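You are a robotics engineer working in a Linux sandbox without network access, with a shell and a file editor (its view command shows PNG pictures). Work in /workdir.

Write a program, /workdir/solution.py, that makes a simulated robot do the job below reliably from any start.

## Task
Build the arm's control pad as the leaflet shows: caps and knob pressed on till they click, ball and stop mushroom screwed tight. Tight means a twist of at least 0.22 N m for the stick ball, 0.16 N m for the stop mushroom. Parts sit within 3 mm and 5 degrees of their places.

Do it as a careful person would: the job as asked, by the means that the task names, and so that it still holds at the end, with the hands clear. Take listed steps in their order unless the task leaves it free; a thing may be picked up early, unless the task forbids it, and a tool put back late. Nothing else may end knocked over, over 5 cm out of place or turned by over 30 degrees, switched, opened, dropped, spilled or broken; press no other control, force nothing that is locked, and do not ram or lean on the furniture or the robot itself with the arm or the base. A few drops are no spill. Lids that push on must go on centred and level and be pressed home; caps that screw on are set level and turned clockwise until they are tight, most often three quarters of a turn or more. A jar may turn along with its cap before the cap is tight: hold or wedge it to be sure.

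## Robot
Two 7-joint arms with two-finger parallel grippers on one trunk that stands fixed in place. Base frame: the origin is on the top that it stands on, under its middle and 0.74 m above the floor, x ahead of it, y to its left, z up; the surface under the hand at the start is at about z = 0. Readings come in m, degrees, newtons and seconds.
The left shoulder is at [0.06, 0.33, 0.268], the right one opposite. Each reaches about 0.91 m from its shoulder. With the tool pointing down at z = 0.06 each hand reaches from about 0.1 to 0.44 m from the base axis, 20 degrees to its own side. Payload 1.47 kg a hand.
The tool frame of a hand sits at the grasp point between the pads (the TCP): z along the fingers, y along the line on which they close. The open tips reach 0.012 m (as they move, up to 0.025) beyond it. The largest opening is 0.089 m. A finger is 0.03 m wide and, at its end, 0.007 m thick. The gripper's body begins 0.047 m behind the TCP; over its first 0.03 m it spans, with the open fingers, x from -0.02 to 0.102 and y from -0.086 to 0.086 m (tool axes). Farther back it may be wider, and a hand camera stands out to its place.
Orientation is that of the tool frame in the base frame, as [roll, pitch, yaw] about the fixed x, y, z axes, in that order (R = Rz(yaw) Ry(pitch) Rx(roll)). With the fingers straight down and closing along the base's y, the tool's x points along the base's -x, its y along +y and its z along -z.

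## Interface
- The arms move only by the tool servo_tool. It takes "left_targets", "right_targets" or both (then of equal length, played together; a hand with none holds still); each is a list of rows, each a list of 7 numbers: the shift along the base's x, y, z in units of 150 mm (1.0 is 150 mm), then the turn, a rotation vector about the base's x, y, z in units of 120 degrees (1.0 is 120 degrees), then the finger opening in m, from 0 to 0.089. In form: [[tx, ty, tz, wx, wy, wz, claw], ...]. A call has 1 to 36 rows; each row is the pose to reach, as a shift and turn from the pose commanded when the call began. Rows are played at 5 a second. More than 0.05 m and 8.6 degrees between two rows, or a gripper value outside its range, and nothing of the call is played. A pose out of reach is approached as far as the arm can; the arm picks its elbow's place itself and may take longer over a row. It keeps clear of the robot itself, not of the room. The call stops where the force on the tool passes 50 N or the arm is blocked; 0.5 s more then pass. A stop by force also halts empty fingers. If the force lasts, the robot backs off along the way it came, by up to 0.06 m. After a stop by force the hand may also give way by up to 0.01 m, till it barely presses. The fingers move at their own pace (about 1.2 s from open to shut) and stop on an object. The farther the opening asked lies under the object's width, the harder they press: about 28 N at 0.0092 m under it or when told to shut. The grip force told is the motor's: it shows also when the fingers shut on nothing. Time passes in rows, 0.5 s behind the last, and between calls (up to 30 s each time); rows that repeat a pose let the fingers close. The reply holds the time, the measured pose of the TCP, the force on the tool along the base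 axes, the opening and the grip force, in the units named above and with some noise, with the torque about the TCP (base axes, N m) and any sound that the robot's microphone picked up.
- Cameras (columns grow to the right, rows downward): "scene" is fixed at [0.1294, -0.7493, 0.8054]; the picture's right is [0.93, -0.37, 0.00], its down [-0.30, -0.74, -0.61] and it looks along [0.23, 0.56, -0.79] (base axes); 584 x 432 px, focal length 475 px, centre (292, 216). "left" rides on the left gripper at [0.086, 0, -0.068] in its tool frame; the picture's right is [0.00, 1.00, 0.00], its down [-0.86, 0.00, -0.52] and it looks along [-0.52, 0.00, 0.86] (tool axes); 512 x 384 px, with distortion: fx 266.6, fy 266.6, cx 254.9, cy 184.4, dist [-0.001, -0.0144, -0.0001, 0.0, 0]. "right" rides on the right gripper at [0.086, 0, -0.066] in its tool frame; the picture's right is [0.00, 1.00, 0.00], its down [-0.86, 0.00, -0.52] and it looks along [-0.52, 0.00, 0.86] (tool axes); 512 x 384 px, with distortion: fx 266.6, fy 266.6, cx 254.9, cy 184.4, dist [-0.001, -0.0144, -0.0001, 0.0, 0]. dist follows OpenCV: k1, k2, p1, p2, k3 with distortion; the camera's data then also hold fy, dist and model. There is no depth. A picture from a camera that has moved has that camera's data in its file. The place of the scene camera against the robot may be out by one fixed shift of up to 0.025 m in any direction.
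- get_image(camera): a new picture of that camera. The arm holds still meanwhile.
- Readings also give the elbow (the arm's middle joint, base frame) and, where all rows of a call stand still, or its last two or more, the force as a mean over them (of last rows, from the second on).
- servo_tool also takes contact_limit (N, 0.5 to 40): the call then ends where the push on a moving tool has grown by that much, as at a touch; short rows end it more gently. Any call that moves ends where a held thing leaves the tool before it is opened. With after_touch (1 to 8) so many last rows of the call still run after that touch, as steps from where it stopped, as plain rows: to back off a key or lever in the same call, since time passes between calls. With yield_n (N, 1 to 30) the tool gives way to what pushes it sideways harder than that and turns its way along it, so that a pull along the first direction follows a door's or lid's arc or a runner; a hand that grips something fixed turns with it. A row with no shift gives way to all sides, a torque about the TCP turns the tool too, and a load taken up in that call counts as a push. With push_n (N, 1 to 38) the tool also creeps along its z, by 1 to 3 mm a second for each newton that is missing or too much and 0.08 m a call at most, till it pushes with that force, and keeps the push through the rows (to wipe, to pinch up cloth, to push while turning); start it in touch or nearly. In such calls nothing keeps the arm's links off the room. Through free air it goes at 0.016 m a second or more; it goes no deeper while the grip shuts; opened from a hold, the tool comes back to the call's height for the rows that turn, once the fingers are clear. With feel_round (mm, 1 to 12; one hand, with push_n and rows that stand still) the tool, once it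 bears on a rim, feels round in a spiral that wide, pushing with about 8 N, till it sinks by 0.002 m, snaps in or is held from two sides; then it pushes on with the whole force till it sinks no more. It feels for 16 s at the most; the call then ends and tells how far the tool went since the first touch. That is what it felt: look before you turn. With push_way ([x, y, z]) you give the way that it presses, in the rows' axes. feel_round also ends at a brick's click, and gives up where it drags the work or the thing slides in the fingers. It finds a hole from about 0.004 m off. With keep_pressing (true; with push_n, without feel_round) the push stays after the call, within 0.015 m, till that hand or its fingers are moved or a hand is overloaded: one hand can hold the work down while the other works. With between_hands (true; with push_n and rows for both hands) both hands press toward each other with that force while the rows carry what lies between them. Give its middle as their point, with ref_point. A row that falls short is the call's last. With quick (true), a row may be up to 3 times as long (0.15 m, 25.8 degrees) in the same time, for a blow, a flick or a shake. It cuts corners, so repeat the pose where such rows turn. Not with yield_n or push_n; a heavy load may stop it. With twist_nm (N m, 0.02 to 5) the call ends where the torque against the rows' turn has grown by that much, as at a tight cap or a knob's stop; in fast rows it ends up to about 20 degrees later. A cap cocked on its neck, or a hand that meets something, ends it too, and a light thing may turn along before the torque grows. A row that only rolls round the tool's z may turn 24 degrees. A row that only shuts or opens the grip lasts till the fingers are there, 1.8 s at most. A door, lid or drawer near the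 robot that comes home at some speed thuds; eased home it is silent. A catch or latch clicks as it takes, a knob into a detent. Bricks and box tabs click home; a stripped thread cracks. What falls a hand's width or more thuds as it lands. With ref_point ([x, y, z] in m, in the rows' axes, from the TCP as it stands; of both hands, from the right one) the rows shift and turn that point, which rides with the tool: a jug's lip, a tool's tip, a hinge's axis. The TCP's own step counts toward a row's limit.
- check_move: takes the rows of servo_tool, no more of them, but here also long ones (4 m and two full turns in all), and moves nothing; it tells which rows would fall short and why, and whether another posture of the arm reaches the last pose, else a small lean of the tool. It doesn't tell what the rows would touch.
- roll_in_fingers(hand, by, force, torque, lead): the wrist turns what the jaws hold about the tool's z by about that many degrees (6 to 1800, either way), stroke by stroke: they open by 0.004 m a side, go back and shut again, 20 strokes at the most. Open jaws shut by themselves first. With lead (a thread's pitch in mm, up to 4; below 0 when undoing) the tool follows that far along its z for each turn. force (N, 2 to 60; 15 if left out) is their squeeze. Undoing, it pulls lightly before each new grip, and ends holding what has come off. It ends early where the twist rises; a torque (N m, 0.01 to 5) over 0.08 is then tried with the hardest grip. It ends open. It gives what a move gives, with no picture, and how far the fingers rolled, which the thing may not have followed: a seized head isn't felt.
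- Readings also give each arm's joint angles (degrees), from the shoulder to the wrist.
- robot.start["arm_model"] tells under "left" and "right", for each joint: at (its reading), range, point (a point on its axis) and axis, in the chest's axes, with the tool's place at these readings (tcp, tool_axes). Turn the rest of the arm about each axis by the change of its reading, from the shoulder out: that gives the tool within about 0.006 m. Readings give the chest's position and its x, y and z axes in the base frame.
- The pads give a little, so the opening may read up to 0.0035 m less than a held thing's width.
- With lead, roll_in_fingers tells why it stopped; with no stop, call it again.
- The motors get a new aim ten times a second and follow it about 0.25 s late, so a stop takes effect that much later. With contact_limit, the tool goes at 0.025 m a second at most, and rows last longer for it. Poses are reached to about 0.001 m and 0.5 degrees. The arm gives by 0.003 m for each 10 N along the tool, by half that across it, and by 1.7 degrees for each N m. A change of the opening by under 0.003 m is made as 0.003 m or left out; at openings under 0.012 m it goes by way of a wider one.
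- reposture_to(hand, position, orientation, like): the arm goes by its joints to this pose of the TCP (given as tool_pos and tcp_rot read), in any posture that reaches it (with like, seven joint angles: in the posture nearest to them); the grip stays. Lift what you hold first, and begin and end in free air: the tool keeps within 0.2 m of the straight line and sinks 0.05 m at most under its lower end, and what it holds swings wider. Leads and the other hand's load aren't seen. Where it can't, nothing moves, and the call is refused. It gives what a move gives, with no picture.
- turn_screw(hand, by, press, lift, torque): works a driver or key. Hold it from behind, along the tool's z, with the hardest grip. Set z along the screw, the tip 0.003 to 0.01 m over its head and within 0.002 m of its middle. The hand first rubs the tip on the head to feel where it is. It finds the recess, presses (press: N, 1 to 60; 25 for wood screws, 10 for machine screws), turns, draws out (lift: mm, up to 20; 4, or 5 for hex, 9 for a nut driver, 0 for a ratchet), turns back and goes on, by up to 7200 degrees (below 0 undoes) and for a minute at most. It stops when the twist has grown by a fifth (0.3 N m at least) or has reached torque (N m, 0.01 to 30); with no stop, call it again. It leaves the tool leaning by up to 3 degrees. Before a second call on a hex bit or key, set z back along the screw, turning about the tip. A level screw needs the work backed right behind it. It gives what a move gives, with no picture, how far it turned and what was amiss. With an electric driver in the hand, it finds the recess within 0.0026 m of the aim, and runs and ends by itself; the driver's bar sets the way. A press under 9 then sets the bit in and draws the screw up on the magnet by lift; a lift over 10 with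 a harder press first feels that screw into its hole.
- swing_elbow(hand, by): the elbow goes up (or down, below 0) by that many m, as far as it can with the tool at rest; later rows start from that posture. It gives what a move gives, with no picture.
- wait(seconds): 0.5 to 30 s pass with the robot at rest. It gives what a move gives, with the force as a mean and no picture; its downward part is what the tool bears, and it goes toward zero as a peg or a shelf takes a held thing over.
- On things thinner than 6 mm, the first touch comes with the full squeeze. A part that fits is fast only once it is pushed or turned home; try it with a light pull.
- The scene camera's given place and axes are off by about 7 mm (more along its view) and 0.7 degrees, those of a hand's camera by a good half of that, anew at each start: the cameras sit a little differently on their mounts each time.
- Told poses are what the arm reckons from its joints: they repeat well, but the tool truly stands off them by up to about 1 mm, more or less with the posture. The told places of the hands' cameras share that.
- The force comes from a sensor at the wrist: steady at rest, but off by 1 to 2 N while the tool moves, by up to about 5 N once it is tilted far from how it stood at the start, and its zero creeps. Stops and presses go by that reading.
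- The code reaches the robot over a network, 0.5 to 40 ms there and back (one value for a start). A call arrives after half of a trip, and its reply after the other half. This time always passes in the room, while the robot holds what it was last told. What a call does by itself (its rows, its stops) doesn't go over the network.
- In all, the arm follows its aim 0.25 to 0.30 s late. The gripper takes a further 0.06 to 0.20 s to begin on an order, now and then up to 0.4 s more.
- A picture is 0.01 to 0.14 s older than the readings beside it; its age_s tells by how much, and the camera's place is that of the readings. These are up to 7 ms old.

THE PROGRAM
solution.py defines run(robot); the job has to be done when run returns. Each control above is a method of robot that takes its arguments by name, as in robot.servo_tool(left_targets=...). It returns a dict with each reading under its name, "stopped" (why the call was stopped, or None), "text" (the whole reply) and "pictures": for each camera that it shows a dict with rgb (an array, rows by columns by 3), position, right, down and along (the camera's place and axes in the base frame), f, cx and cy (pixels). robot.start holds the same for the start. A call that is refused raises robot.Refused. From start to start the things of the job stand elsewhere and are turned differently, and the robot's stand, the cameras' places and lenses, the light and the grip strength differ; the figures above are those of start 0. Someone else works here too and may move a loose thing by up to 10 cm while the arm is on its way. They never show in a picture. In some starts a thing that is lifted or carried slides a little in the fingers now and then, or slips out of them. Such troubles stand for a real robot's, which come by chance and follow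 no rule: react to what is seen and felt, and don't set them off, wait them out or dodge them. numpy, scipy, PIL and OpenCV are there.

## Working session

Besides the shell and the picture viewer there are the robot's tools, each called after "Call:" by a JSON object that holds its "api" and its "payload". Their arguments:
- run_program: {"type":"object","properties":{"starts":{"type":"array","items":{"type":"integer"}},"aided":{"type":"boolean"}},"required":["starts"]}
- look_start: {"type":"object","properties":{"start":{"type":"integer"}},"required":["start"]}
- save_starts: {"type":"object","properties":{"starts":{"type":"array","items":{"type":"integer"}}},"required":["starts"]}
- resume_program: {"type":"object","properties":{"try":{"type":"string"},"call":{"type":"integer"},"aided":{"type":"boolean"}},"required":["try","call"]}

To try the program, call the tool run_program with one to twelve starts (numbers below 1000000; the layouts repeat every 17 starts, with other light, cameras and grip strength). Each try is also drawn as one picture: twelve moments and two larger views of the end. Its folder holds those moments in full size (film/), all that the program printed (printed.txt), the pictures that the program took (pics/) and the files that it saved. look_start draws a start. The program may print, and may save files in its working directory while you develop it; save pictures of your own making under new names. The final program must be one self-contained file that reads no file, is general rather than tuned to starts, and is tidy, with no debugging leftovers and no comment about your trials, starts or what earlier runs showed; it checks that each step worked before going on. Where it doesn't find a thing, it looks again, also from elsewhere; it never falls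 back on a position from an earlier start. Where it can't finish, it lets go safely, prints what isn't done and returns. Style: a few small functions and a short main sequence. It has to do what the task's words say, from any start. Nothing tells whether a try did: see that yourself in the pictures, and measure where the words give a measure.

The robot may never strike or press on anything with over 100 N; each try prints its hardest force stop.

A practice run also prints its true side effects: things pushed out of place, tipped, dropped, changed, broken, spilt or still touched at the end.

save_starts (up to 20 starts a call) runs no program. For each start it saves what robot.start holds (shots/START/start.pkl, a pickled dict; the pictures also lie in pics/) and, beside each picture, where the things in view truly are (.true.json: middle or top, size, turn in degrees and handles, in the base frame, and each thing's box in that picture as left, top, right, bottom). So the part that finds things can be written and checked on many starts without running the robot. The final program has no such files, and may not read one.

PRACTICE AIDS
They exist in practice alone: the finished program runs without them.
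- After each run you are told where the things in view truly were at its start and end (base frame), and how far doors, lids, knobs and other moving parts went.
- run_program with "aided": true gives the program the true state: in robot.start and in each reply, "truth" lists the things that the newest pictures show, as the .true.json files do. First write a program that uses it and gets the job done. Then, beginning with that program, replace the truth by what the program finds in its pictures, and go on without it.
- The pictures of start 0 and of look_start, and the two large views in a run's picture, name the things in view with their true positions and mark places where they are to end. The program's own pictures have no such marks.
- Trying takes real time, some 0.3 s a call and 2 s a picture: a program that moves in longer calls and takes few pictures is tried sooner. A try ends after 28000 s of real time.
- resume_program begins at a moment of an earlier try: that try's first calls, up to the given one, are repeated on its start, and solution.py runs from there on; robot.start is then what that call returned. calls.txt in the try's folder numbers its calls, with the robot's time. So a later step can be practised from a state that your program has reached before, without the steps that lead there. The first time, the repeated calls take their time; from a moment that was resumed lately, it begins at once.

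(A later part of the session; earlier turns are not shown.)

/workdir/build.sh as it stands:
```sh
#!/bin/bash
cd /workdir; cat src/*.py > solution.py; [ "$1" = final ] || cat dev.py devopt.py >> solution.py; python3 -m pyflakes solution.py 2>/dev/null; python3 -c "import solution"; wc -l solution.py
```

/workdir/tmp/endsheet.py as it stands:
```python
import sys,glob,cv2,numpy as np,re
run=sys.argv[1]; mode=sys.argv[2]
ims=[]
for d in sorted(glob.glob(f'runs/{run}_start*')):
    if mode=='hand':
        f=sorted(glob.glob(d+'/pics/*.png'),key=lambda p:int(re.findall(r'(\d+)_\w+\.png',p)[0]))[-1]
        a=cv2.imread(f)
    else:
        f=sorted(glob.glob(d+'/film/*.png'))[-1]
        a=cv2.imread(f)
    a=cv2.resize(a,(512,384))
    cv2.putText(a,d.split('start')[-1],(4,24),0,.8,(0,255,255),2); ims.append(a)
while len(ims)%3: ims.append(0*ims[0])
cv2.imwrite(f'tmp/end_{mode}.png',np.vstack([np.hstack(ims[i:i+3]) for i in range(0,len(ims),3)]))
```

Call:
{"api": "resume_program", "payload": {"try": "054_start6022", "call": 399, "aided": false}}

```text
start 6022: the program ran to its end; ended at 640 s after 35 calls; force stops 0; side effects: pad stop is still touched; picture: runs/057_start6022/film.png
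truly, at the start (base frame, m): pad console middle [0.352, -0.212, 0.04], turned -97.0 degrees; button ring middle [0.187, -0.252, 0.006], turned -13.0 degrees; button ring middle [0.161, 0.135, 0.006], turned 166.0 degrees; button ring middle [0.349, 0.156, 0.006], turned 14.0 degrees; button ring middle [0.118, -0.082, 0.006], turned 53.0 degrees; button ring middle [0.35, -0.006, 0.006], turned 31.0 degrees; dust disc middle [0.221, -0.001, 0.006], turned 85.0 degrees; stick sleeve middle [0.273, -0.408, 0.011], turned 8.0 degrees; stop collar middle [0.252, -0.546, 0.006], turned 17.0 degrees; button cap middle [0.184, -0.152, 0.01], turned 74.0 degrees; button cap middle [0.553, -0.478, 0.01], turned 68.0 degrees; button cap middle [0.497, -0.132, 0.01], turned -82.0 degrees; button cap middle [0.484, -0.184, 0.01], turned 157.0 degrees; button cap middle [0.508, 0.005, 0.01], turned 59.0 degrees; stick ball middle [0.49, -0.464, 0.016], turned 87.0 degrees; stop mushroom middle [0.431, -0.455, 0.014], turned 90.0 degrees
truly, at the end (base frame, m): pad console middle [0.352, -0.212, 0.04], turned -97.0 degrees; button ring middle [0.316, -0.207, 0.042], turned 43.0 degrees; button ring middle [0.303, -0.306, 0.042], turned 170.0 degrees; button ring middle [0.309, -0.256, 0.042], turned 102.0 degrees; button ring middle [0.367, -0.264, 0.042], turned 48.0 degrees; button ring middle [0.373, -0.215, 0.042], turned 65.0 degrees; dust disc middle [0.221, -0.001, 0.006], turned 85.0 degrees; stick sleeve middle [0.273, -0.408, 0.011], turned 8.0 degrees; stop collar middle [0.373, -0.327, 0.042], turned 148.0 degrees; button cap middle [0.316, -0.207, 0.055], turned 101.0 degrees; button cap middle [0.309, -0.257, 0.055], turned -63.0 degrees; button cap middle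 [0.303, -0.306, 0.055], turned -25.0 degrees; button cap middle [0.373, -0.214, 0.055], turned -160.0 degrees; button cap middle [0.367, -0.264, 0.055], turned 104.0 degrees; stick ball middle [0.49, -0.464, 0.016], turned 87.0 degrees; stop mushroom middle [0.373, -0.327, 0.066], turned -171.0 degrees
6 (6, 1, 2) -> [ 1.1 -0.8 -0.1] calls 6 hand [112.4  35.4 140.2] [np.int64(2), np.int64(4), np.int64(4)]
8 (2, 0, 0) -> [2. 0. 0.] calls 2 hand [111.7  35.1 140.1] [np.int64(0), np.int64(0), np.int64(3)]
12 (-70, 60, 12) -> [ 0.5 -0.4 -0. ] calls 4 hand [112.7  35.9 140. ] [np.int64(2), np.int64(4), np.int64(4)]
22 (20, -95, -20) -> [ 0.4 -0.7  0. ] calls 10 hand [112.6  34.6 140.1] [np.int64(3), np.int64(4), np.int64(4)]
34 slipped on
34 {'reposture_to': [12.0, 87.0], 'get_image': [12.0, 15.0], 'servo_tool': [10.0, 23.0]} cpu 59 pictures 12 real 182 sim 640
```

```bash
cd /workdir; export OMP_NUM_THREADS=1; cp devopt.py tmp/devopt_057.py; : > devopt.py; ./build.sh final; python3 tmp/lint.py | tail -4; awk 'length>120' solution.py; grep -c "_Spy\|pickle\|open(" solution.py; cp solution.py tmp/final_058.py; python3 tmp/endsheet.py 054 hand
```

```text
1676 solution.py
undefined []
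unused {'run'}
unused methods ['__init__', '__init__', '__init__', '__init__']
unused attrs set()
0
```

Call:
{"api": "run_program", "payload": {"starts": [6030,6031,6032,6033,6034,6035,6036,6037,6038,6039,6040,6041], "aided": false}}

```text
start 6030: the program ran to its end; ended at 828 s after 488 calls; force stops 0; side effects: none; picture: runs/058_start6030/film.png
truly, at the start (base frame, m): pad console middle [0.325, 0.17, 0.04], turned -135.0 degrees; button ring middle [0.281, 0.307, 0.006], turned 51.0 degrees; button ring middle [0.709, 0.24, 0.006], turned -45.0 degrees; button ring middle [0.422, 0.368, 0.006], turned 47.0 degrees; button ring middle [0.329, 0.379, 0.006], turned -180.0 degrees; dust disc middle [0.567, 0.427, 0.006], turned -133.0 degrees; stick sleeve middle [0.431, 0.096, 0.011], turned 95.0 degrees; stop collar middle [0.157, -0.175, 0.006], turned 171.0 degrees; button cap middle [0.377, 0.018, 0.01], turned 95.0 degrees; button cap middle [0.091, 0.104, 0.01], turned -13.0 degrees; button cap middle [0.482, 0.118, 0.01], turned -35.0 degrees; button cap middle [0.212, 0.362, 0.01], turned -16.0 degrees; button cap middle [0.52, 0.336, 0.01], turned 6.0 degrees; stick ball middle [0.283, -0.055, 0.016], turned 106.0 degrees; stop mushroom middle [0.167, 0.281, 0.014], turned 153.0 degrees; speed knob middle [0.257, 0.409, 0.01], turned -146.0 degrees
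truly, at the end (base frame, m): pad console middle [0.325, 0.17, 0.04], turned -135.0 degrees; button ring middle [0.265, 0.16, 0.042], turned -90.0 degrees; button ring middle [0.341, 0.154, 0.042], turned -18.0 degrees; button ring middle [0.229, 0.125, 0.042], turned -42.0 degrees; button ring middle [0.3, 0.196, 0.042], turned 87.0 degrees; button ring middle [0.305, 0.12, 0.042], turned -145.0 degrees; dust disc middle [0.37, 0.245, 0.042], turned 79.0 degrees; stick sleeve middle [0.37, 0.245, 0.059], turned -28.0 degrees; stop collar middle [0.272, 0.065, 0.042], turned -63.0 degrees; button cap middle [0.3, 0.195, 0.055], turned -87.0 degrees; button cap middle [0.264, 0.16, 0.055], turned 104.0 degrees; button cap middle [0.229, 0.125, 0.055], turned -33.0 degrees; button cap middle [0.341, 0.154, 0.055], turned 18.0 degrees; button cap middle [0.305, 0.119, 0.055], turned 50.0 degrees; stick ball middle [0.37, 0.246, 0.085], turned 21.0 degrees; stop mushroom middle [0.271, 0.065, 0.063], turned -131.0 degrees
The control pad is built.

start 6031: the program ran to its end; ended at 860 s after 510 calls; force stops 0; side effects: none; picture: runs/058_start6031/film.png
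truly, at the start (base frame, m): pad console middle [0.309, 0.176, 0.04], turned -136.0 degrees; button ring middle [0.237, -0.109, 0.006], turned 80.0 degrees; button ring middle [0.221, 0.38, 0.006], turned 123.0 degrees; button ring middle [0.672, 0.249, 0.006], turned -154.0 degrees; button ring middle [0.264, 0.329, 0.006], turned -126.0 degrees; button ring middle [0.428, 0.345, 0.006], turned -39.0 degrees; dust disc middle [0.327, 0.396, 0.006], turned -14.0 degrees; stick sleeve middle [0.334, -0.01, 0.011], turned 55.0 degrees; stop collar middle [0.411, 0.028, 0.006], turned 133.0 degrees; button cap middle [0.521, 0.312, 0.01], turned 34.0 degrees; button cap middle [0.289, -0.054, 0.01], turned 29.0 degrees; button cap middle [0.244, 0.443, 0.01], turned -109.0 degrees; button cap middle [0.513, 0.126, 0.01], turned -35.0 degrees; stick ball middle [0.077, 0.17, 0.016], turned -87.0 degrees; speed knob middle [0.526, 0.393, 0.01], turned 125.0 degrees; leaflet middle [0.567, -0.022, 0.133], turned -137.0 degrees
truly, at the end (base frame, m): pad console middle [0.309, 0.176, 0.04], turned -136.0 degrees; button ring middle [0.248, 0.168, 0.042], turned 177.0 degrees; button ring middle [0.284, 0.202, 0.042], turned 148.0 degrees; button ring middle [0.212, 0.133, 0.042], turned 167.0 degrees; button ring middle [0.288, 0.125, 0.042], turned -76.0 degrees; button ring middle [0.324, 0.16, 0.042], turned -7.0 degrees; dust disc middle [0.355, 0.251, 0.042], turned -159.0 degrees; stick sleeve middle [0.355, 0.25, 0.059], turned -30.0 degrees; stop collar middle [0.253, 0.072, 0.042], turned 67.0 degrees; button cap middle [0.284, 0.202, 0.055], turned 80.0 degrees; button cap middle [0.248, 0.167, 0.055], turned 162.0 degrees; button cap middle [0.212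, 0.133, 0.055], turned -96.0 degrees; button cap middle [0.324, 0.16, 0.055], turned -62.0 degrees; button cap middle [0.288, 0.126, 0.055], turned -96.0 degrees; stick ball middle [0.355, 0.251, 0.085], turned -167.0 degrees; stop mushroom middle [0.253, 0.073, 0.063], turned -7.0 degrees
The control pad is built.

start 6032: the program ran to its end; ended at 852 s after 494 calls; force stops 0; side effects: none; picture: runs/058_start6032/film.png
truly, at the start (base frame, m): pad console middle [0.336, 0.094, 0.04], turned -135.0 degrees; button ring middle [0.171, -0.175, 0.006], turned -43.0 degrees; button ring middle [0.249, 0.284, 0.006], turned 149.0 degrees; button ring middle [0.448, 0.016, 0.006], turned 142.0 degrees; button ring middle [0.325, -0.108, 0.006], turned 136.0 degrees; button ring middle [0.544, 0.33, 0.006], turned 173.0 degrees; dust disc middle [0.589, 0.226, 0.006], turned -82.0 degrees; stick sleeve middle [0.19, -0.062, 0.011], turned -86.0 degrees; stop collar middle [0.277, -0.225, 0.006], turned 177.0 degrees; button cap middle [0.19, 0.179, 0.01], turned 26.0 degrees; button cap middle [0.12, -0.025, 0.01], turned 168.0 degrees; button cap middle [0.386, -0.022, 0.01], turned -61.0 degrees; button cap middle [0.084, -0.111, 0.01], turned -24.0 degrees; button cap middle [0.349, 0.296, 0.01], turned 46.0 degrees; stick ball middle [0.084, -0.216, 0.016], turned 69.0 degrees; stop mushroom middle [0.013, 0.199, 0.014], turned 61.0 degrees
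truly, at the end (base frame, m): pad console middle [0.336, 0.094, 0.04], turned -134.0 degrees; button ring middle [0.31, 0.119, 0.042], turned 80.0 degrees; button ring middle [0.276, 0.083, 0.042], turned -151.0 degrees; button ring middle [0.352, 0.079, 0.042], turned -83.0 degrees; button ring middle [0.317, 0.042, 0.042], turned -90.0 degrees; button ring middle [0.241, 0.047, 0.042], turned -150.0 degrees; dust disc middle [0.381, 0.17, 0.042], turned 158.0 degrees; stick sleeve middle [0.38, 0.169, 0.059], turned -147.0 degrees; stop collar middle [0.283, -0.012, 0.042], turned -68.0 degrees; button cap middle [0.31, 0.119, 0.055], turned 107.0 degrees; button cap middle [0.275, 0.083, 0.055], turned -117.0 degrees; button cap middle [0.24, 0.048, 0.055], turned 31.0 degrees; button cap middle [0.352, 0.078, 0.055], turned 109.0 degrees; button cap middle [0.317, 0.043, 0.055], turned 108.0 degrees; stick ball middle [0.38, 0.17, 0.085], turned -138.0 degrees; stop mushroom middle [0.283, -0.011, 0.063], turned -137.0 degrees
Trying again: the ring is not where it was seen.
Trying again: the ring is not where it was seen.
The control pad is built.

start 6033: the program ran to its end; ended at 867 s after 513 calls; force stops 0; side effects: none; picture: runs/058_start6033/film.png
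truly, at the start (base frame, m): pad console middle [0.36, -0.2, 0.04], turned -90.0 degrees; button ring middle [0.281, -0.461, 0.006], turned 166.0 degrees; button ring middle [0.174, 0.105, 0.006], turned -93.0 degrees; button ring middle [0.111, -0.204, 0.006], turned -157.0 degrees; button ring middle [0.437, -0.513, 0.006], turned 86.0 degrees; button ring middle [0.326, -0.007, 0.006], turned 103.0 degrees; dust disc middle [0.228, -0.024, 0.006], turned -98.0 degrees; stick sleeve middle [0.243, -0.107, 0.011], turned 176.0 degrees; stop collar middle [0.228, -0.289, 0.006], turned 13.0 degrees; button cap middle [0.358, 0.164, 0.01], turned -16.0 degrees; button cap middle [0.522, -0.487, 0.01], turned 98.0 degrees; button cap middle [0.489, -0.204, 0.01], turned -70.0 degrees; button cap middle [0.1, -0.136, 0.01], turned -3.0 degrees; button cap middle [0.143, -0.066, 0.01], turned -39.0 degrees; stick ball middle [0.211, -0.213, 0.016], turned -86.0 degrees; stop mushroom middle [0.36, -0.407, 0.014], turned 107.0 degrees
truly, at the end (base frame, m): pad console middle [0.36, -0.2, 0.04], turned -90.0 degrees; button ring middle [0.382, -0.249, 0.042], turned -74.0 degrees; button ring middle [0.324, -0.249, 0.042], turned -74.0 degrees; button ring middle [0.324, -0.199, 0.042], turned -129.0 degrees; button ring middle [0.324, -0.3, 0.042], turned -159.0 degrees; button ring middle [0.382, -0.2, 0.042], turned 111.0 degrees; dust disc middle [0.338, -0.115, 0.042], turned 111.0 degrees; stick sleeve middle [0.338, -0.115, 0.059], turned -90.0 degrees; stop collar middle [0.396, -0.312, 0.042], turned 92.0 degrees; button cap middle [0.324, -0.2, 0.055], turned 15.0 degrees; button cap middle [0.324, -0.25, 0.055], turned -154.0 degrees; button cap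 middle [0.324, -0.3, 0.055], turned -6.0 degrees; button cap middle [0.382, -0.2, 0.055], turned 9.0 degrees; button cap middle [0.382, -0.25, 0.055], turned 25.0 degrees; stick ball middle [0.338, -0.115, 0.085], turned 96.0 degrees; stop mushroom middle [0.396, -0.312, 0.063], turned -96.0 degrees
Trying again: the purple cap is not where it was seen.
Trying again: the purple cap is not where it was seen.
The control pad is built.

start 6034: the program ran to its end; ended at 972 s after 562 calls; force stops 0; side effects: none; picture: runs/058_start6034/film.png
truly, at the start (base frame, m): pad console middle [0.292, -0.063, 0.04], turned -46.0 degrees; button ring middle [0.536, -0.096, 0.006], turned 50.0 degrees; button ring middle [0.215, -0.187, 0.006], turned -85.0 degrees; button ring middle [0.097, -0.054, 0.006], turned -72.0 degrees; button ring middle [-0.092, 0.132, 0.006], turned 51.0 degrees; dust disc middle [0.24, 0.185, 0.006], turned 42.0 degrees; stick sleeve middle [0.112, 0.013, 0.011], turned 67.0 degrees; stop collar middle [0.47, -0.23, 0.006], turned -120.0 degrees; button cap middle [0.058, 0.077, 0.01], turned 18.0 degrees; button cap middle [0.331, -0.29, 0.01], turned 110.0 degrees; button cap middle [0.362, 0.042, 0.01], turned 124.0 degrees; button cap middle [0.483, -0.141, 0.01], turned 117.0 degrees; button cap middle [0.161, -0.146, 0.01], turned 119.0 degrees; stick ball middle [0.451, -0.026, 0.016], turned -53.0 degrees; stop mushroom middle [0.046, -0.173, 0.014], turned 16.0 degrees; speed knob middle [0.133, 0.062, 0.01], turned -91.0 degrees
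truly, at the end (base frame, m): pad console middle [0.292, -0.063, 0.04], turned -46.0 degrees; button ring middle [0.301, -0.124, 0.042], turned -173.0 degrees; button ring middle [0.308, -0.048, 0.042], turned -134.0 degrees; button ring middle [0.343, -0.084, 0.042], turned 98.0 degrees; button ring middle [0.266, -0.088, 0.042], turned 137.0 degrees; button ring middle [0.335, -0.16, 0.042], turned 79.0 degrees; dust disc middle [0.218, -0.017, 0.042], turned -73.0 degrees; stick sleeve middle [0.218, -0.017, 0.059], turned -58.0 degrees; stop collar middle [0.396, -0.119, 0.042], turned 0.0 degrees; button cap middle [0.266, -0.088, 0.055], turned 53.0 degrees; button cap middle [0.301, -0.124, 0.055], turned -128.0 degrees; button cap middle [0.335, -0.161, 0.055], turned -153.0 degrees; button cap middle [0.308, -0.048, 0.055], turned -84.0 degrees; button cap middle [0.343, -0.084, 0.055], turned 161.0 degrees; stick ball middle [0.218, -0.017, 0.085], turned 110.0 degrees; stop mushroom middle [0.396, -0.119, 0.063], turned -7.0 degrees
Trying again: the amber cap is not where it was seen.
Trying again: the ball does not go onto the MOVE post.
The control pad is built.

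start 6035: the program ran to its end; ended at 906 s after 528 calls; force stops 0; side effects: none; picture: runs/058_start6035/film.png
truly, at the start (base frame, m): pad console middle [0.352, -0.195, 0.04], turned -87.0 degrees; button ring middle [0.171, -0.308, 0.006], turned -104.0 degrees; button ring middle [0.15, -0.053, 0.006], turned -10.0 degrees; button ring middle [0.5, -0.157, 0.006], turned 84.0 degrees; button ring middle [0.479, -0.086, 0.006], turned -145.0 degrees; dust disc middle [0.507, 0.049, 0.006], turned 91.0 degrees; stick sleeve middle [0.211, -0.049, 0.011], turned 83.0 degrees; stop collar middle [0.427, -0.411, 0.006], turned -138.0 degrees; button cap middle [0.233, 0.052, 0.01], turned 47.0 degrees; button cap middle [0.17, -0.468, 0.01], turned -93.0 degrees; button cap middle [0.227, -0.259, 0.01], turned -99.0 degrees; button cap middle [0.485, -0.309, 0.01], turned 145.0 degrees; button cap middle [0.311, 0.167, 0.01], turned -78.0 degrees; stick ball middle [0.456, -0.498, 0.016], turned -130.0 degrees; stop mushroom middle [0.254, -0.422, 0.014], turned -144.0 degrees; speed knob middle [0.469, -0.012, 0.01], turned -110.0 degrees
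truly, at the end (base frame, m): pad console middle [0.349, -0.196, 0.04], turned -86.0 degrees; button ring middle [0.317, -0.248, 0.042], turned -130.0 degrees; button ring middle [0.321, -0.297, 0.042], turned -34.0 degrees; button ring middle [0.314, -0.199, 0.042], turned 50.0 degrees; button ring middle [0.375, -0.245, 0.042], turned 127.0 degrees; button ring middle [0.371, -0.194, 0.042], turned -71.0 degrees; dust disc middle [0.321, -0.113, 0.042], turned -35.0 degrees; stick sleeve middle [0.321, -0.113, 0.059], turned -53.0 degrees; stop collar middle [0.393, -0.304, 0.042], turned -32.0 degrees; button cap middle [0.313, -0.198, 0.055], turned 77.0 degrees; button cap middle [0.317, -0.248, 0.055], turned 52.0 degrees; button cap middle [0.32, -0.298, 0.055], turned -25.0 degrees; button cap middle [0.371, -0.194, 0.055], turned -143.0 degrees; button cap middle [0.375, -0.244, 0.055], turned -47.0 degrees; stick ball middle [0.321, -0.112, 0.085], turned 17.0 degrees; stop mushroom middle [0.393, -0.305, 0.063], turned 49.0 degrees
Trying again: something is in the way beside the ring.
Trying again: the ball does not go onto the MOVE post.
The control pad is built.

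start 6036: the program ran to its end; ended at 924 s after 535 calls; force stops 0; side effects: none; picture: runs/058_start6036/film.png
truly, at the start (base frame, m): pad console middle [0.354, 0.194, 0.04], turned -134.0 degrees; button ring middle [0.065, 0.078, 0.006], turned -56.0 degrees; button ring middle [0.227, 0.271, 0.006], turned 91.0 degrees; button ring middle [0.452, 0.372, 0.006], turned -90.0 degrees; button ring middle [0.328, -0.043, 0.006], turned -128.0 degrees; button ring middle [0.302, 0.469, 0.006], turned 120.0 degrees; dust disc middle [0.613, 0.378, 0.006], turned 26.0 degrees; stick sleeve middle [0.21, 0.062, 0.011], turned -122.0 degrees; stop collar middle [0.093, -0.087, 0.006], turned -41.0 degrees; button cap middle [0.553, 0.289, 0.01], turned -25.0 degrees; button cap middle [0.17, -0.165, 0.01], turned -75.0 degrees; button cap middle [0.466, 0.112, 0.01], turned -177.0 degrees; button cap middle [0.084, 0.162, 0.01], turned -148.0 degrees; button cap middle [0.176, 0.362, 0.01], turned -98.0 degrees; stop mushroom middle [0.11, 0.01, 0.014], turned -62.0 degrees; speed knob middle [0.524, 0.354, 0.01], turned -45.0 degrees
truly, at the end (base frame, m): pad console middle [0.354, 0.194, 0.04], turned -134.0 degrees; button ring middle [0.369, 0.179, 0.042], turned -51.0 degrees; button ring middle [0.335, 0.143, 0.042], turned 162.0 degrees; button ring middle [0.293, 0.184, 0.042], turned -69.0 degrees; button ring middle [0.258, 0.148, 0.042], turned -160.0 degrees; button ring middle [0.328, 0.219, 0.042], turned 137.0 degrees; dust disc middle [0.397, 0.271, 0.042], turned -112.0 degrees; stick sleeve middle [0.397, 0.271, 0.059], turned -143.0 degrees; stop collar middle [0.302, 0.089, 0.042], turned 91.0 degrees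; button cap middle [0.328, 0.219, 0.055], turned 26.0 degrees; button cap middle [0.293, 0.183, 0.055], turned 49.0 degrees; button cap middle [0.258, 0.148, 0.055], turned -122.0 degrees; button cap middle [0.37, 0.179, 0.055], turned -20.0 degrees; button cap middle [0.335, 0.143, 0.055], turned -66.0 degrees; stick ball middle [0.397, 0.271, 0.085], turned -33.0 degrees; stop mushroom middle [0.302, 0.089, 0.063], turned 66.0 degrees
Trying again: the ring is not where it was seen.
Trying again: the ring has moved in the fingers.
The control pad is built.

start 6037: the program ran to its end; ended at 852 s after 491 calls; force stops 0; side effects: none; picture: runs/058_start6037/film.png
truly, at the start (base frame, m): pad console middle [0.36, -0.25, 0.04], turned -90.0 degrees; button ring middle [0.465, -0.499, 0.006], turned 49.0 degrees; button ring middle [0.489, 0.042, 0.006], turned -97.0 degrees; button ring middle [0.185, 0.036, 0.006], turned 126.0 degrees; button ring middle [0.251, -0.431, 0.006], turned -6.0 degrees; button ring middle [0.51, -0.288, 0.006], turned -35.0 degrees; dust disc middle [0.307, -0.012, 0.006], turned 176.0 degrees; stick sleeve middle [0.199, -0.239, 0.011], turned -47.0 degrees; stop collar middle [0.38, -0.535, 0.006], turned -121.0 degrees; button cap middle [0.226, -0.159, 0.01], turned 65.0 degrees; button cap middle [0.348, -0.458, 0.01], turned 79.0 degrees; button cap middle [0.089, -0.049, 0.01], turned -178.0 degrees; button cap middle [0.196, -0.372, 0.01], turned -175.0 degrees; button cap middle [0.25, 0.067, 0.01], turned 82.0 degrees; stick ball middle [0.217, -0.315, 0.016], turned 50.0 degrees; stop mushroom middle [0.507, -0.38, 0.014], turned -75.0 degrees
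truly, at the end (base frame, m): pad console middle [0.36, -0.25, 0.04], turned -90.0 degrees; button ring middle [0.323, -0.35, 0.042], turned 162.0 degrees; button ring middle [0.323, -0.25, 0.042], turned -47.0 degrees; button ring middle [0.324, -0.3, 0.042], turned 145.0 degrees; button ring middle [0.382, -0.3, 0.042], turned 171.0 degrees; button ring middle [0.381, -0.25, 0.042], turned 12.0 degrees; dust disc middle [0.338, -0.165, 0.042], turned 32.0 degrees; stick sleeve middle [0.338, -0.165, 0.059], turned -170.0 degrees; stop collar middle [0.395, -0.362, 0.042], turned 2.0 degrees; button cap middle [0.324, -0.25, 0.055], turned 108.0 degrees; button cap middle [0.323, -0.3, 0.055], turned -136.0 degrees; button cap middle [0.323, -0.35, 0.055], turned -167.0 degrees; button cap middle [0.382, -0.25, 0.055], turned -69.0 degrees; button cap middle [0.381, -0.3, 0.055], turned 107.0 degrees; stick ball middle [0.338, -0.165, 0.085], turned -74.0 degrees; stop mushroom middle [0.395, -0.362, 0.063], turned 28.0 degrees
The control pad is built.

start 6038: the program ran to its end; ended at 1015 s after 591 calls; force stops 0; side effects: none; picture: runs/058_start6038/film.png
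truly, at the start (base frame, m): pad console middle [0.356, -0.3, 0.04], turned -90.0 degrees; button ring middle [0.42, -0.484, 0.006], turned -52.0 degrees; button ring middle [0.5, -0.289, 0.006], turned -138.0 degrees; button ring middle [0.369, -0.104, 0.006], turned -122.0 degrees; button ring middle [0.476, -0.129, 0.006], turned -88.0 degrees; button ring middle [0.445, 0.007, 0.006], turned -85.0 degrees; dust disc middle [0.341, 0.148, 0.006], turned -129.0 degrees; stick sleeve middle [0.246, -0.032, 0.011], turned 9.0 degrees; button cap middle [0.162, -0.194, 0.01], turned 61.0 degrees; button cap middle [0.093, -0.253, 0.01], turned 69.0 degrees; button cap middle [0.309, -0.057, 0.01], turned 148.0 degrees; button cap middle [0.384, -0.58, 0.01], turned -152.0 degrees; button cap middle [0.579, 0.012, 0.01], turned -65.0 degrees; stick ball middle [0.235, -0.499, 0.016], turned 21.0 degrees; stop mushroom middle [0.177, -0.267, 0.014], turned -163.0 degrees; speed knob middle [0.443, -0.07, 0.01], turned -71.0 degrees
truly, at the end (base frame, m): pad console middle [0.356, -0.3, 0.04], turned -90.0 degrees; button ring middle [0.321, -0.3, 0.042], turned 121.0 degrees; button ring middle [0.32, -0.349, 0.042], turned 158.0 degrees; button ring middle [0.377, -0.35, 0.042], turned -46.0 degrees; button ring middle [0.378, -0.3, 0.042], turned -65.0 degrees; button ring middle [0.32, -0.399, 0.042], turned -37.0 degrees; dust disc middle [0.334, -0.215, 0.042], turned 61.0 degrees; stick sleeve middle [0.334, -0.214, 0.059], turned -140.0 degrees; stop collar middle [0.391, -0.412, 0.042], turned 100.0 degrees; button cap middle [0.32, -0.299, 0.055], turned 120.0 degrees; button cap middle [0.319, -0.349, 0.055], turned -174.0 degrees; button cap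 middle [0.319, -0.399, 0.055], turned -170.0 degrees; button cap middle [0.378, -0.3, 0.055], turned -23.0 degrees; button cap middle [0.377, -0.35, 0.055], turned -58.0 degrees; stick ball middle [0.334, -0.215, 0.085], turned -27.0 degrees; stop mushroom middle [0.391, -0.412, 0.063], turned -107.0 degrees
Trying again: the ring is no longer in the fingers.
Trying again: the right hand was stopped on its way up (stopped in row 2 (right hand): the held thing left the tool; the commanded pose is now the measured one).
Trying again: the green cap is no longer in the fingers.
The control pad is built.

start 6039: the program ran to its end; ended at 826 s after 494 calls; force stops 0; side effects: none; picture: runs/058_start6039/film.png
truly, at the start (base frame, m): pad console middle [0.352, -0.212, 0.04], turned -97.0 degrees; button ring middle [0.187, -0.252, 0.006], turned -13.0 degrees; button ring middle [0.161, 0.135, 0.006], turned 166.0 degrees; button ring middle [0.349, 0.156, 0.006], turned 14.0 degrees; button ring middle [0.118, -0.082, 0.006], turned 53.0 degrees; button ring middle [0.35, -0.006, 0.006], turned 31.0 degrees; dust disc middle [0.221, -0.001, 0.006], turned 85.0 degrees; stick sleeve middle [0.273, -0.408, 0.011], turned 8.0 degrees; stop collar middle [0.252, -0.546, 0.006], turned 17.0 degrees; button cap middle [0.184, -0.152, 0.01], turned 74.0 degrees; button cap middle [0.553, -0.478, 0.01], turned 68.0 degrees; button cap middle [0.497, -0.132, 0.01], turned -82.0 degrees; button cap middle [0.484, -0.184, 0.01], turned 157.0 degrees; button cap middle [0.508, 0.005, 0.01], turned 59.0 degrees; stick ball middle [0.49, -0.464, 0.016], turned 87.0 degrees; stop mushroom middle [0.431, -0.455, 0.014], turned 90.0 degrees
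truly, at the end (base frame, m): pad console middle [0.352, -0.211, 0.04], turned -97.0 degrees; button ring middle [0.316, -0.207, 0.042], turned 43.0 degrees; button ring middle [0.31, -0.257, 0.042], turned 171.0 degrees; button ring middle [0.304, -0.306, 0.042], turned 38.0 degrees; button ring middle [0.368, -0.264, 0.042], turned 49.0 degrees; button ring middle [0.374, -0.214, 0.042], turned 66.0 degrees; dust disc middle [0.341, -0.125, 0.042], turned -75.0 degrees; stick sleeve middle [0.341, -0.125, 0.059], turned -58.0 degrees; stop collar middle [0.374, -0.327, 0.042], turned 157.0 degrees; button cap middle [0.316, -0.207, 0.055], turned 101.0 degrees; button cap middle [0.31, -0.257, 0.055], turned 178.0 degrees; button cap middle [0.304, -0.306, 0.055], turned -23.0 degrees; button cap middle [0.374, -0.214, 0.055], turned -160.0 degrees; button cap middle [0.368, -0.264, 0.055], turned 105.0 degrees; stick ball middle [0.341, -0.124, 0.085], turned -166.0 degrees; stop mushroom middle [0.374, -0.327, 0.063], turned -167.0 degrees
Trying again: the ball has moved in the fingers.
The control pad is built.

start 6040: the program ran to its end; ended at 874 s after 502 calls; force stops 0; side effects: none; picture: runs/058_start6040/film.png
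truly, at the start (base frame, m): pad console middle [0.316, 0.163, 0.04], turned -134.0 degrees; button ring middle [0.357, 0.015, 0.006], turned -178.0 degrees; button ring middle [0.173, 0.303, 0.006], turned -51.0 degrees; button ring middle [0.516, 0.464, 0.006], turned 114.0 degrees; button ring middle [0.475, 0.133, 0.006], turned -3.0 degrees; dust disc middle [0.281, 0.397, 0.006], turned 60.0 degrees; stop collar middle [0.097, 0.166, 0.006], turned 140.0 degrees; button cap middle [0.24, 0.276, 0.01], turned -70.0 degrees; button cap middle [0.185, 0.204, 0.01], turned 62.0 degrees; button cap middle [0.125, 0.032, 0.01], turned 170.0 degrees; button cap middle [0.068, 0.081, 0.01], turned 166.0 degrees; button cap middle [0.531, 0.283, 0.01], turned -61.0 degrees; stop mushroom middle [0.304, -0.053, 0.014], turned -34.0 degrees; speed knob middle [0.525, 0.349, 0.01], turned -79.0 degrees; leaflet middle [0.549, -0.025, 0.133], turned -140.0 degrees
truly, at the end (base frame, m): pad console middle [0.316, 0.164, 0.04], turned -134.0 degrees; button ring middle [0.331, 0.149, 0.042], turned -124.0 degrees; button ring middle [0.29, 0.189, 0.042], turned 1.0 degrees; dust disc middle [0.36, 0.239, 0.042], turned -91.0 degrees; stick sleeve middle [0.36, 0.239, 0.059], turned -117.0 degrees; stop collar middle [0.263, 0.058, 0.042], turned -96.0 degrees; button cap middle [0.29, 0.189, 0.055], turned -5.0 degrees; button cap middle [0.255, 0.153, 0.055], turned 150.0 degrees; button cap middle [0.22, 0.117, 0.055], turned -177.0 degrees; button cap middle [0.331, 0.148, 0.055], turned 150.0 degrees; button cap middle [0.296, 0.112, 0.055], turned 31.0 degrees; stick ball middle [0.36, 0.24, 0.085], turned 122.0 degrees; stop mushroom middle [0.263, 0.058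, 0.063], turned -139.0 degrees; speed knob middle [0.396, 0.171, 0.05], turned 145.0 degrees
The control pad is built.

start 6041: the program ran to its end; ended at 781 s after 458 calls; force stops 0; side effects: none; picture: runs/058_start6041/film.png
truly, at the start (base frame, m): pad console middle [0.347, 0.111, 0.04], turned -135.0 degrees; button ring middle [0.145, -0.081, 0.006], turned 152.0 degrees; button ring middle [0.497, 0.444, 0.006], turned 77.0 degrees; button ring middle [0.413, 0.466, 0.006], turned -122.0 degrees; button ring middle [0.464, 0.297, 0.006], turned -25.0 degrees; button ring middle [0.65, 0.243, 0.006], turned -31.0 degrees; dust disc middle [0.532, 0.213, 0.006], turned 39.0 degrees; stick sleeve middle [0.124, 0.105, 0.011], turned -83.0 degrees; stop collar middle [0.192, -0.03, 0.006], turned -43.0 degrees; button cap middle [0.294, 0.234, 0.01], turned 93.0 degrees; button cap middle [0.174, -0.189, 0.01], turned 142.0 degrees; button cap middle [0.209, 0.207, 0.01], turned 52.0 degrees; button cap middle [0.377, -0.042, 0.01], turned 56.0 degrees; button cap middle [0.505, 0.089, 0.01], turned 114.0 degrees; stick ball middle [0.113, 0.022, 0.016], turned 148.0 degrees; stop mushroom middle [0.039, -0.146, 0.014], turned 109.0 degrees
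truly, at the end (base frame, m): pad console middle [0.347, 0.111, 0.04], turned -135.0 degrees; button ring middle [0.252, 0.066, 0.042], turned -55.0 degrees; button ring middle [0.364, 0.095, 0.042], turned 107.0 degrees; button ring middle [0.322, 0.137, 0.042], turned -98.0 degrees; button ring middle [0.328, 0.06, 0.042], turned 26.0 degrees; button ring middle [0.287, 0.101, 0.042], turned 23.0 degrees; dust disc middle [0.391, 0.187, 0.042], turned -105.0 degrees; stick sleeve middle [0.391, 0.187, 0.059], turned -128.0 degrees; stop collar middle [0.294, 0.006, 0.042], turned 114.0 degrees; button cap middle [0.322, 0.137, 0.055], turned 10.0 degrees; button cap middle [0.287, 0.101, 0.055], turned -94.0 degrees; button cap middle [0.251, 0.066, 0.055], turned 134.0 degrees; button cap middle [0.363, 0.096, 0.055], turned 121.0 degrees; button cap middle [0.328, 0.06, 0.055], turned 178.0 degrees; stick ball middle [0.392, 0.187, 0.085], turned -48.0 degrees; stop mushroom middle [0.294, 0.006, 0.063], turned -121.0 degrees
The control pad is built.
```

```bash
cd /workdir; export OMP_NUM_THREADS=1; python3 tmp/endsheet.py 058 hand; python3 tmp/endsheet.py 058 scene; cmp solution.py tmp/final_058.py && cmp solution.py runs/058_start6030/solution.py && echo same
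```

```text
same
```

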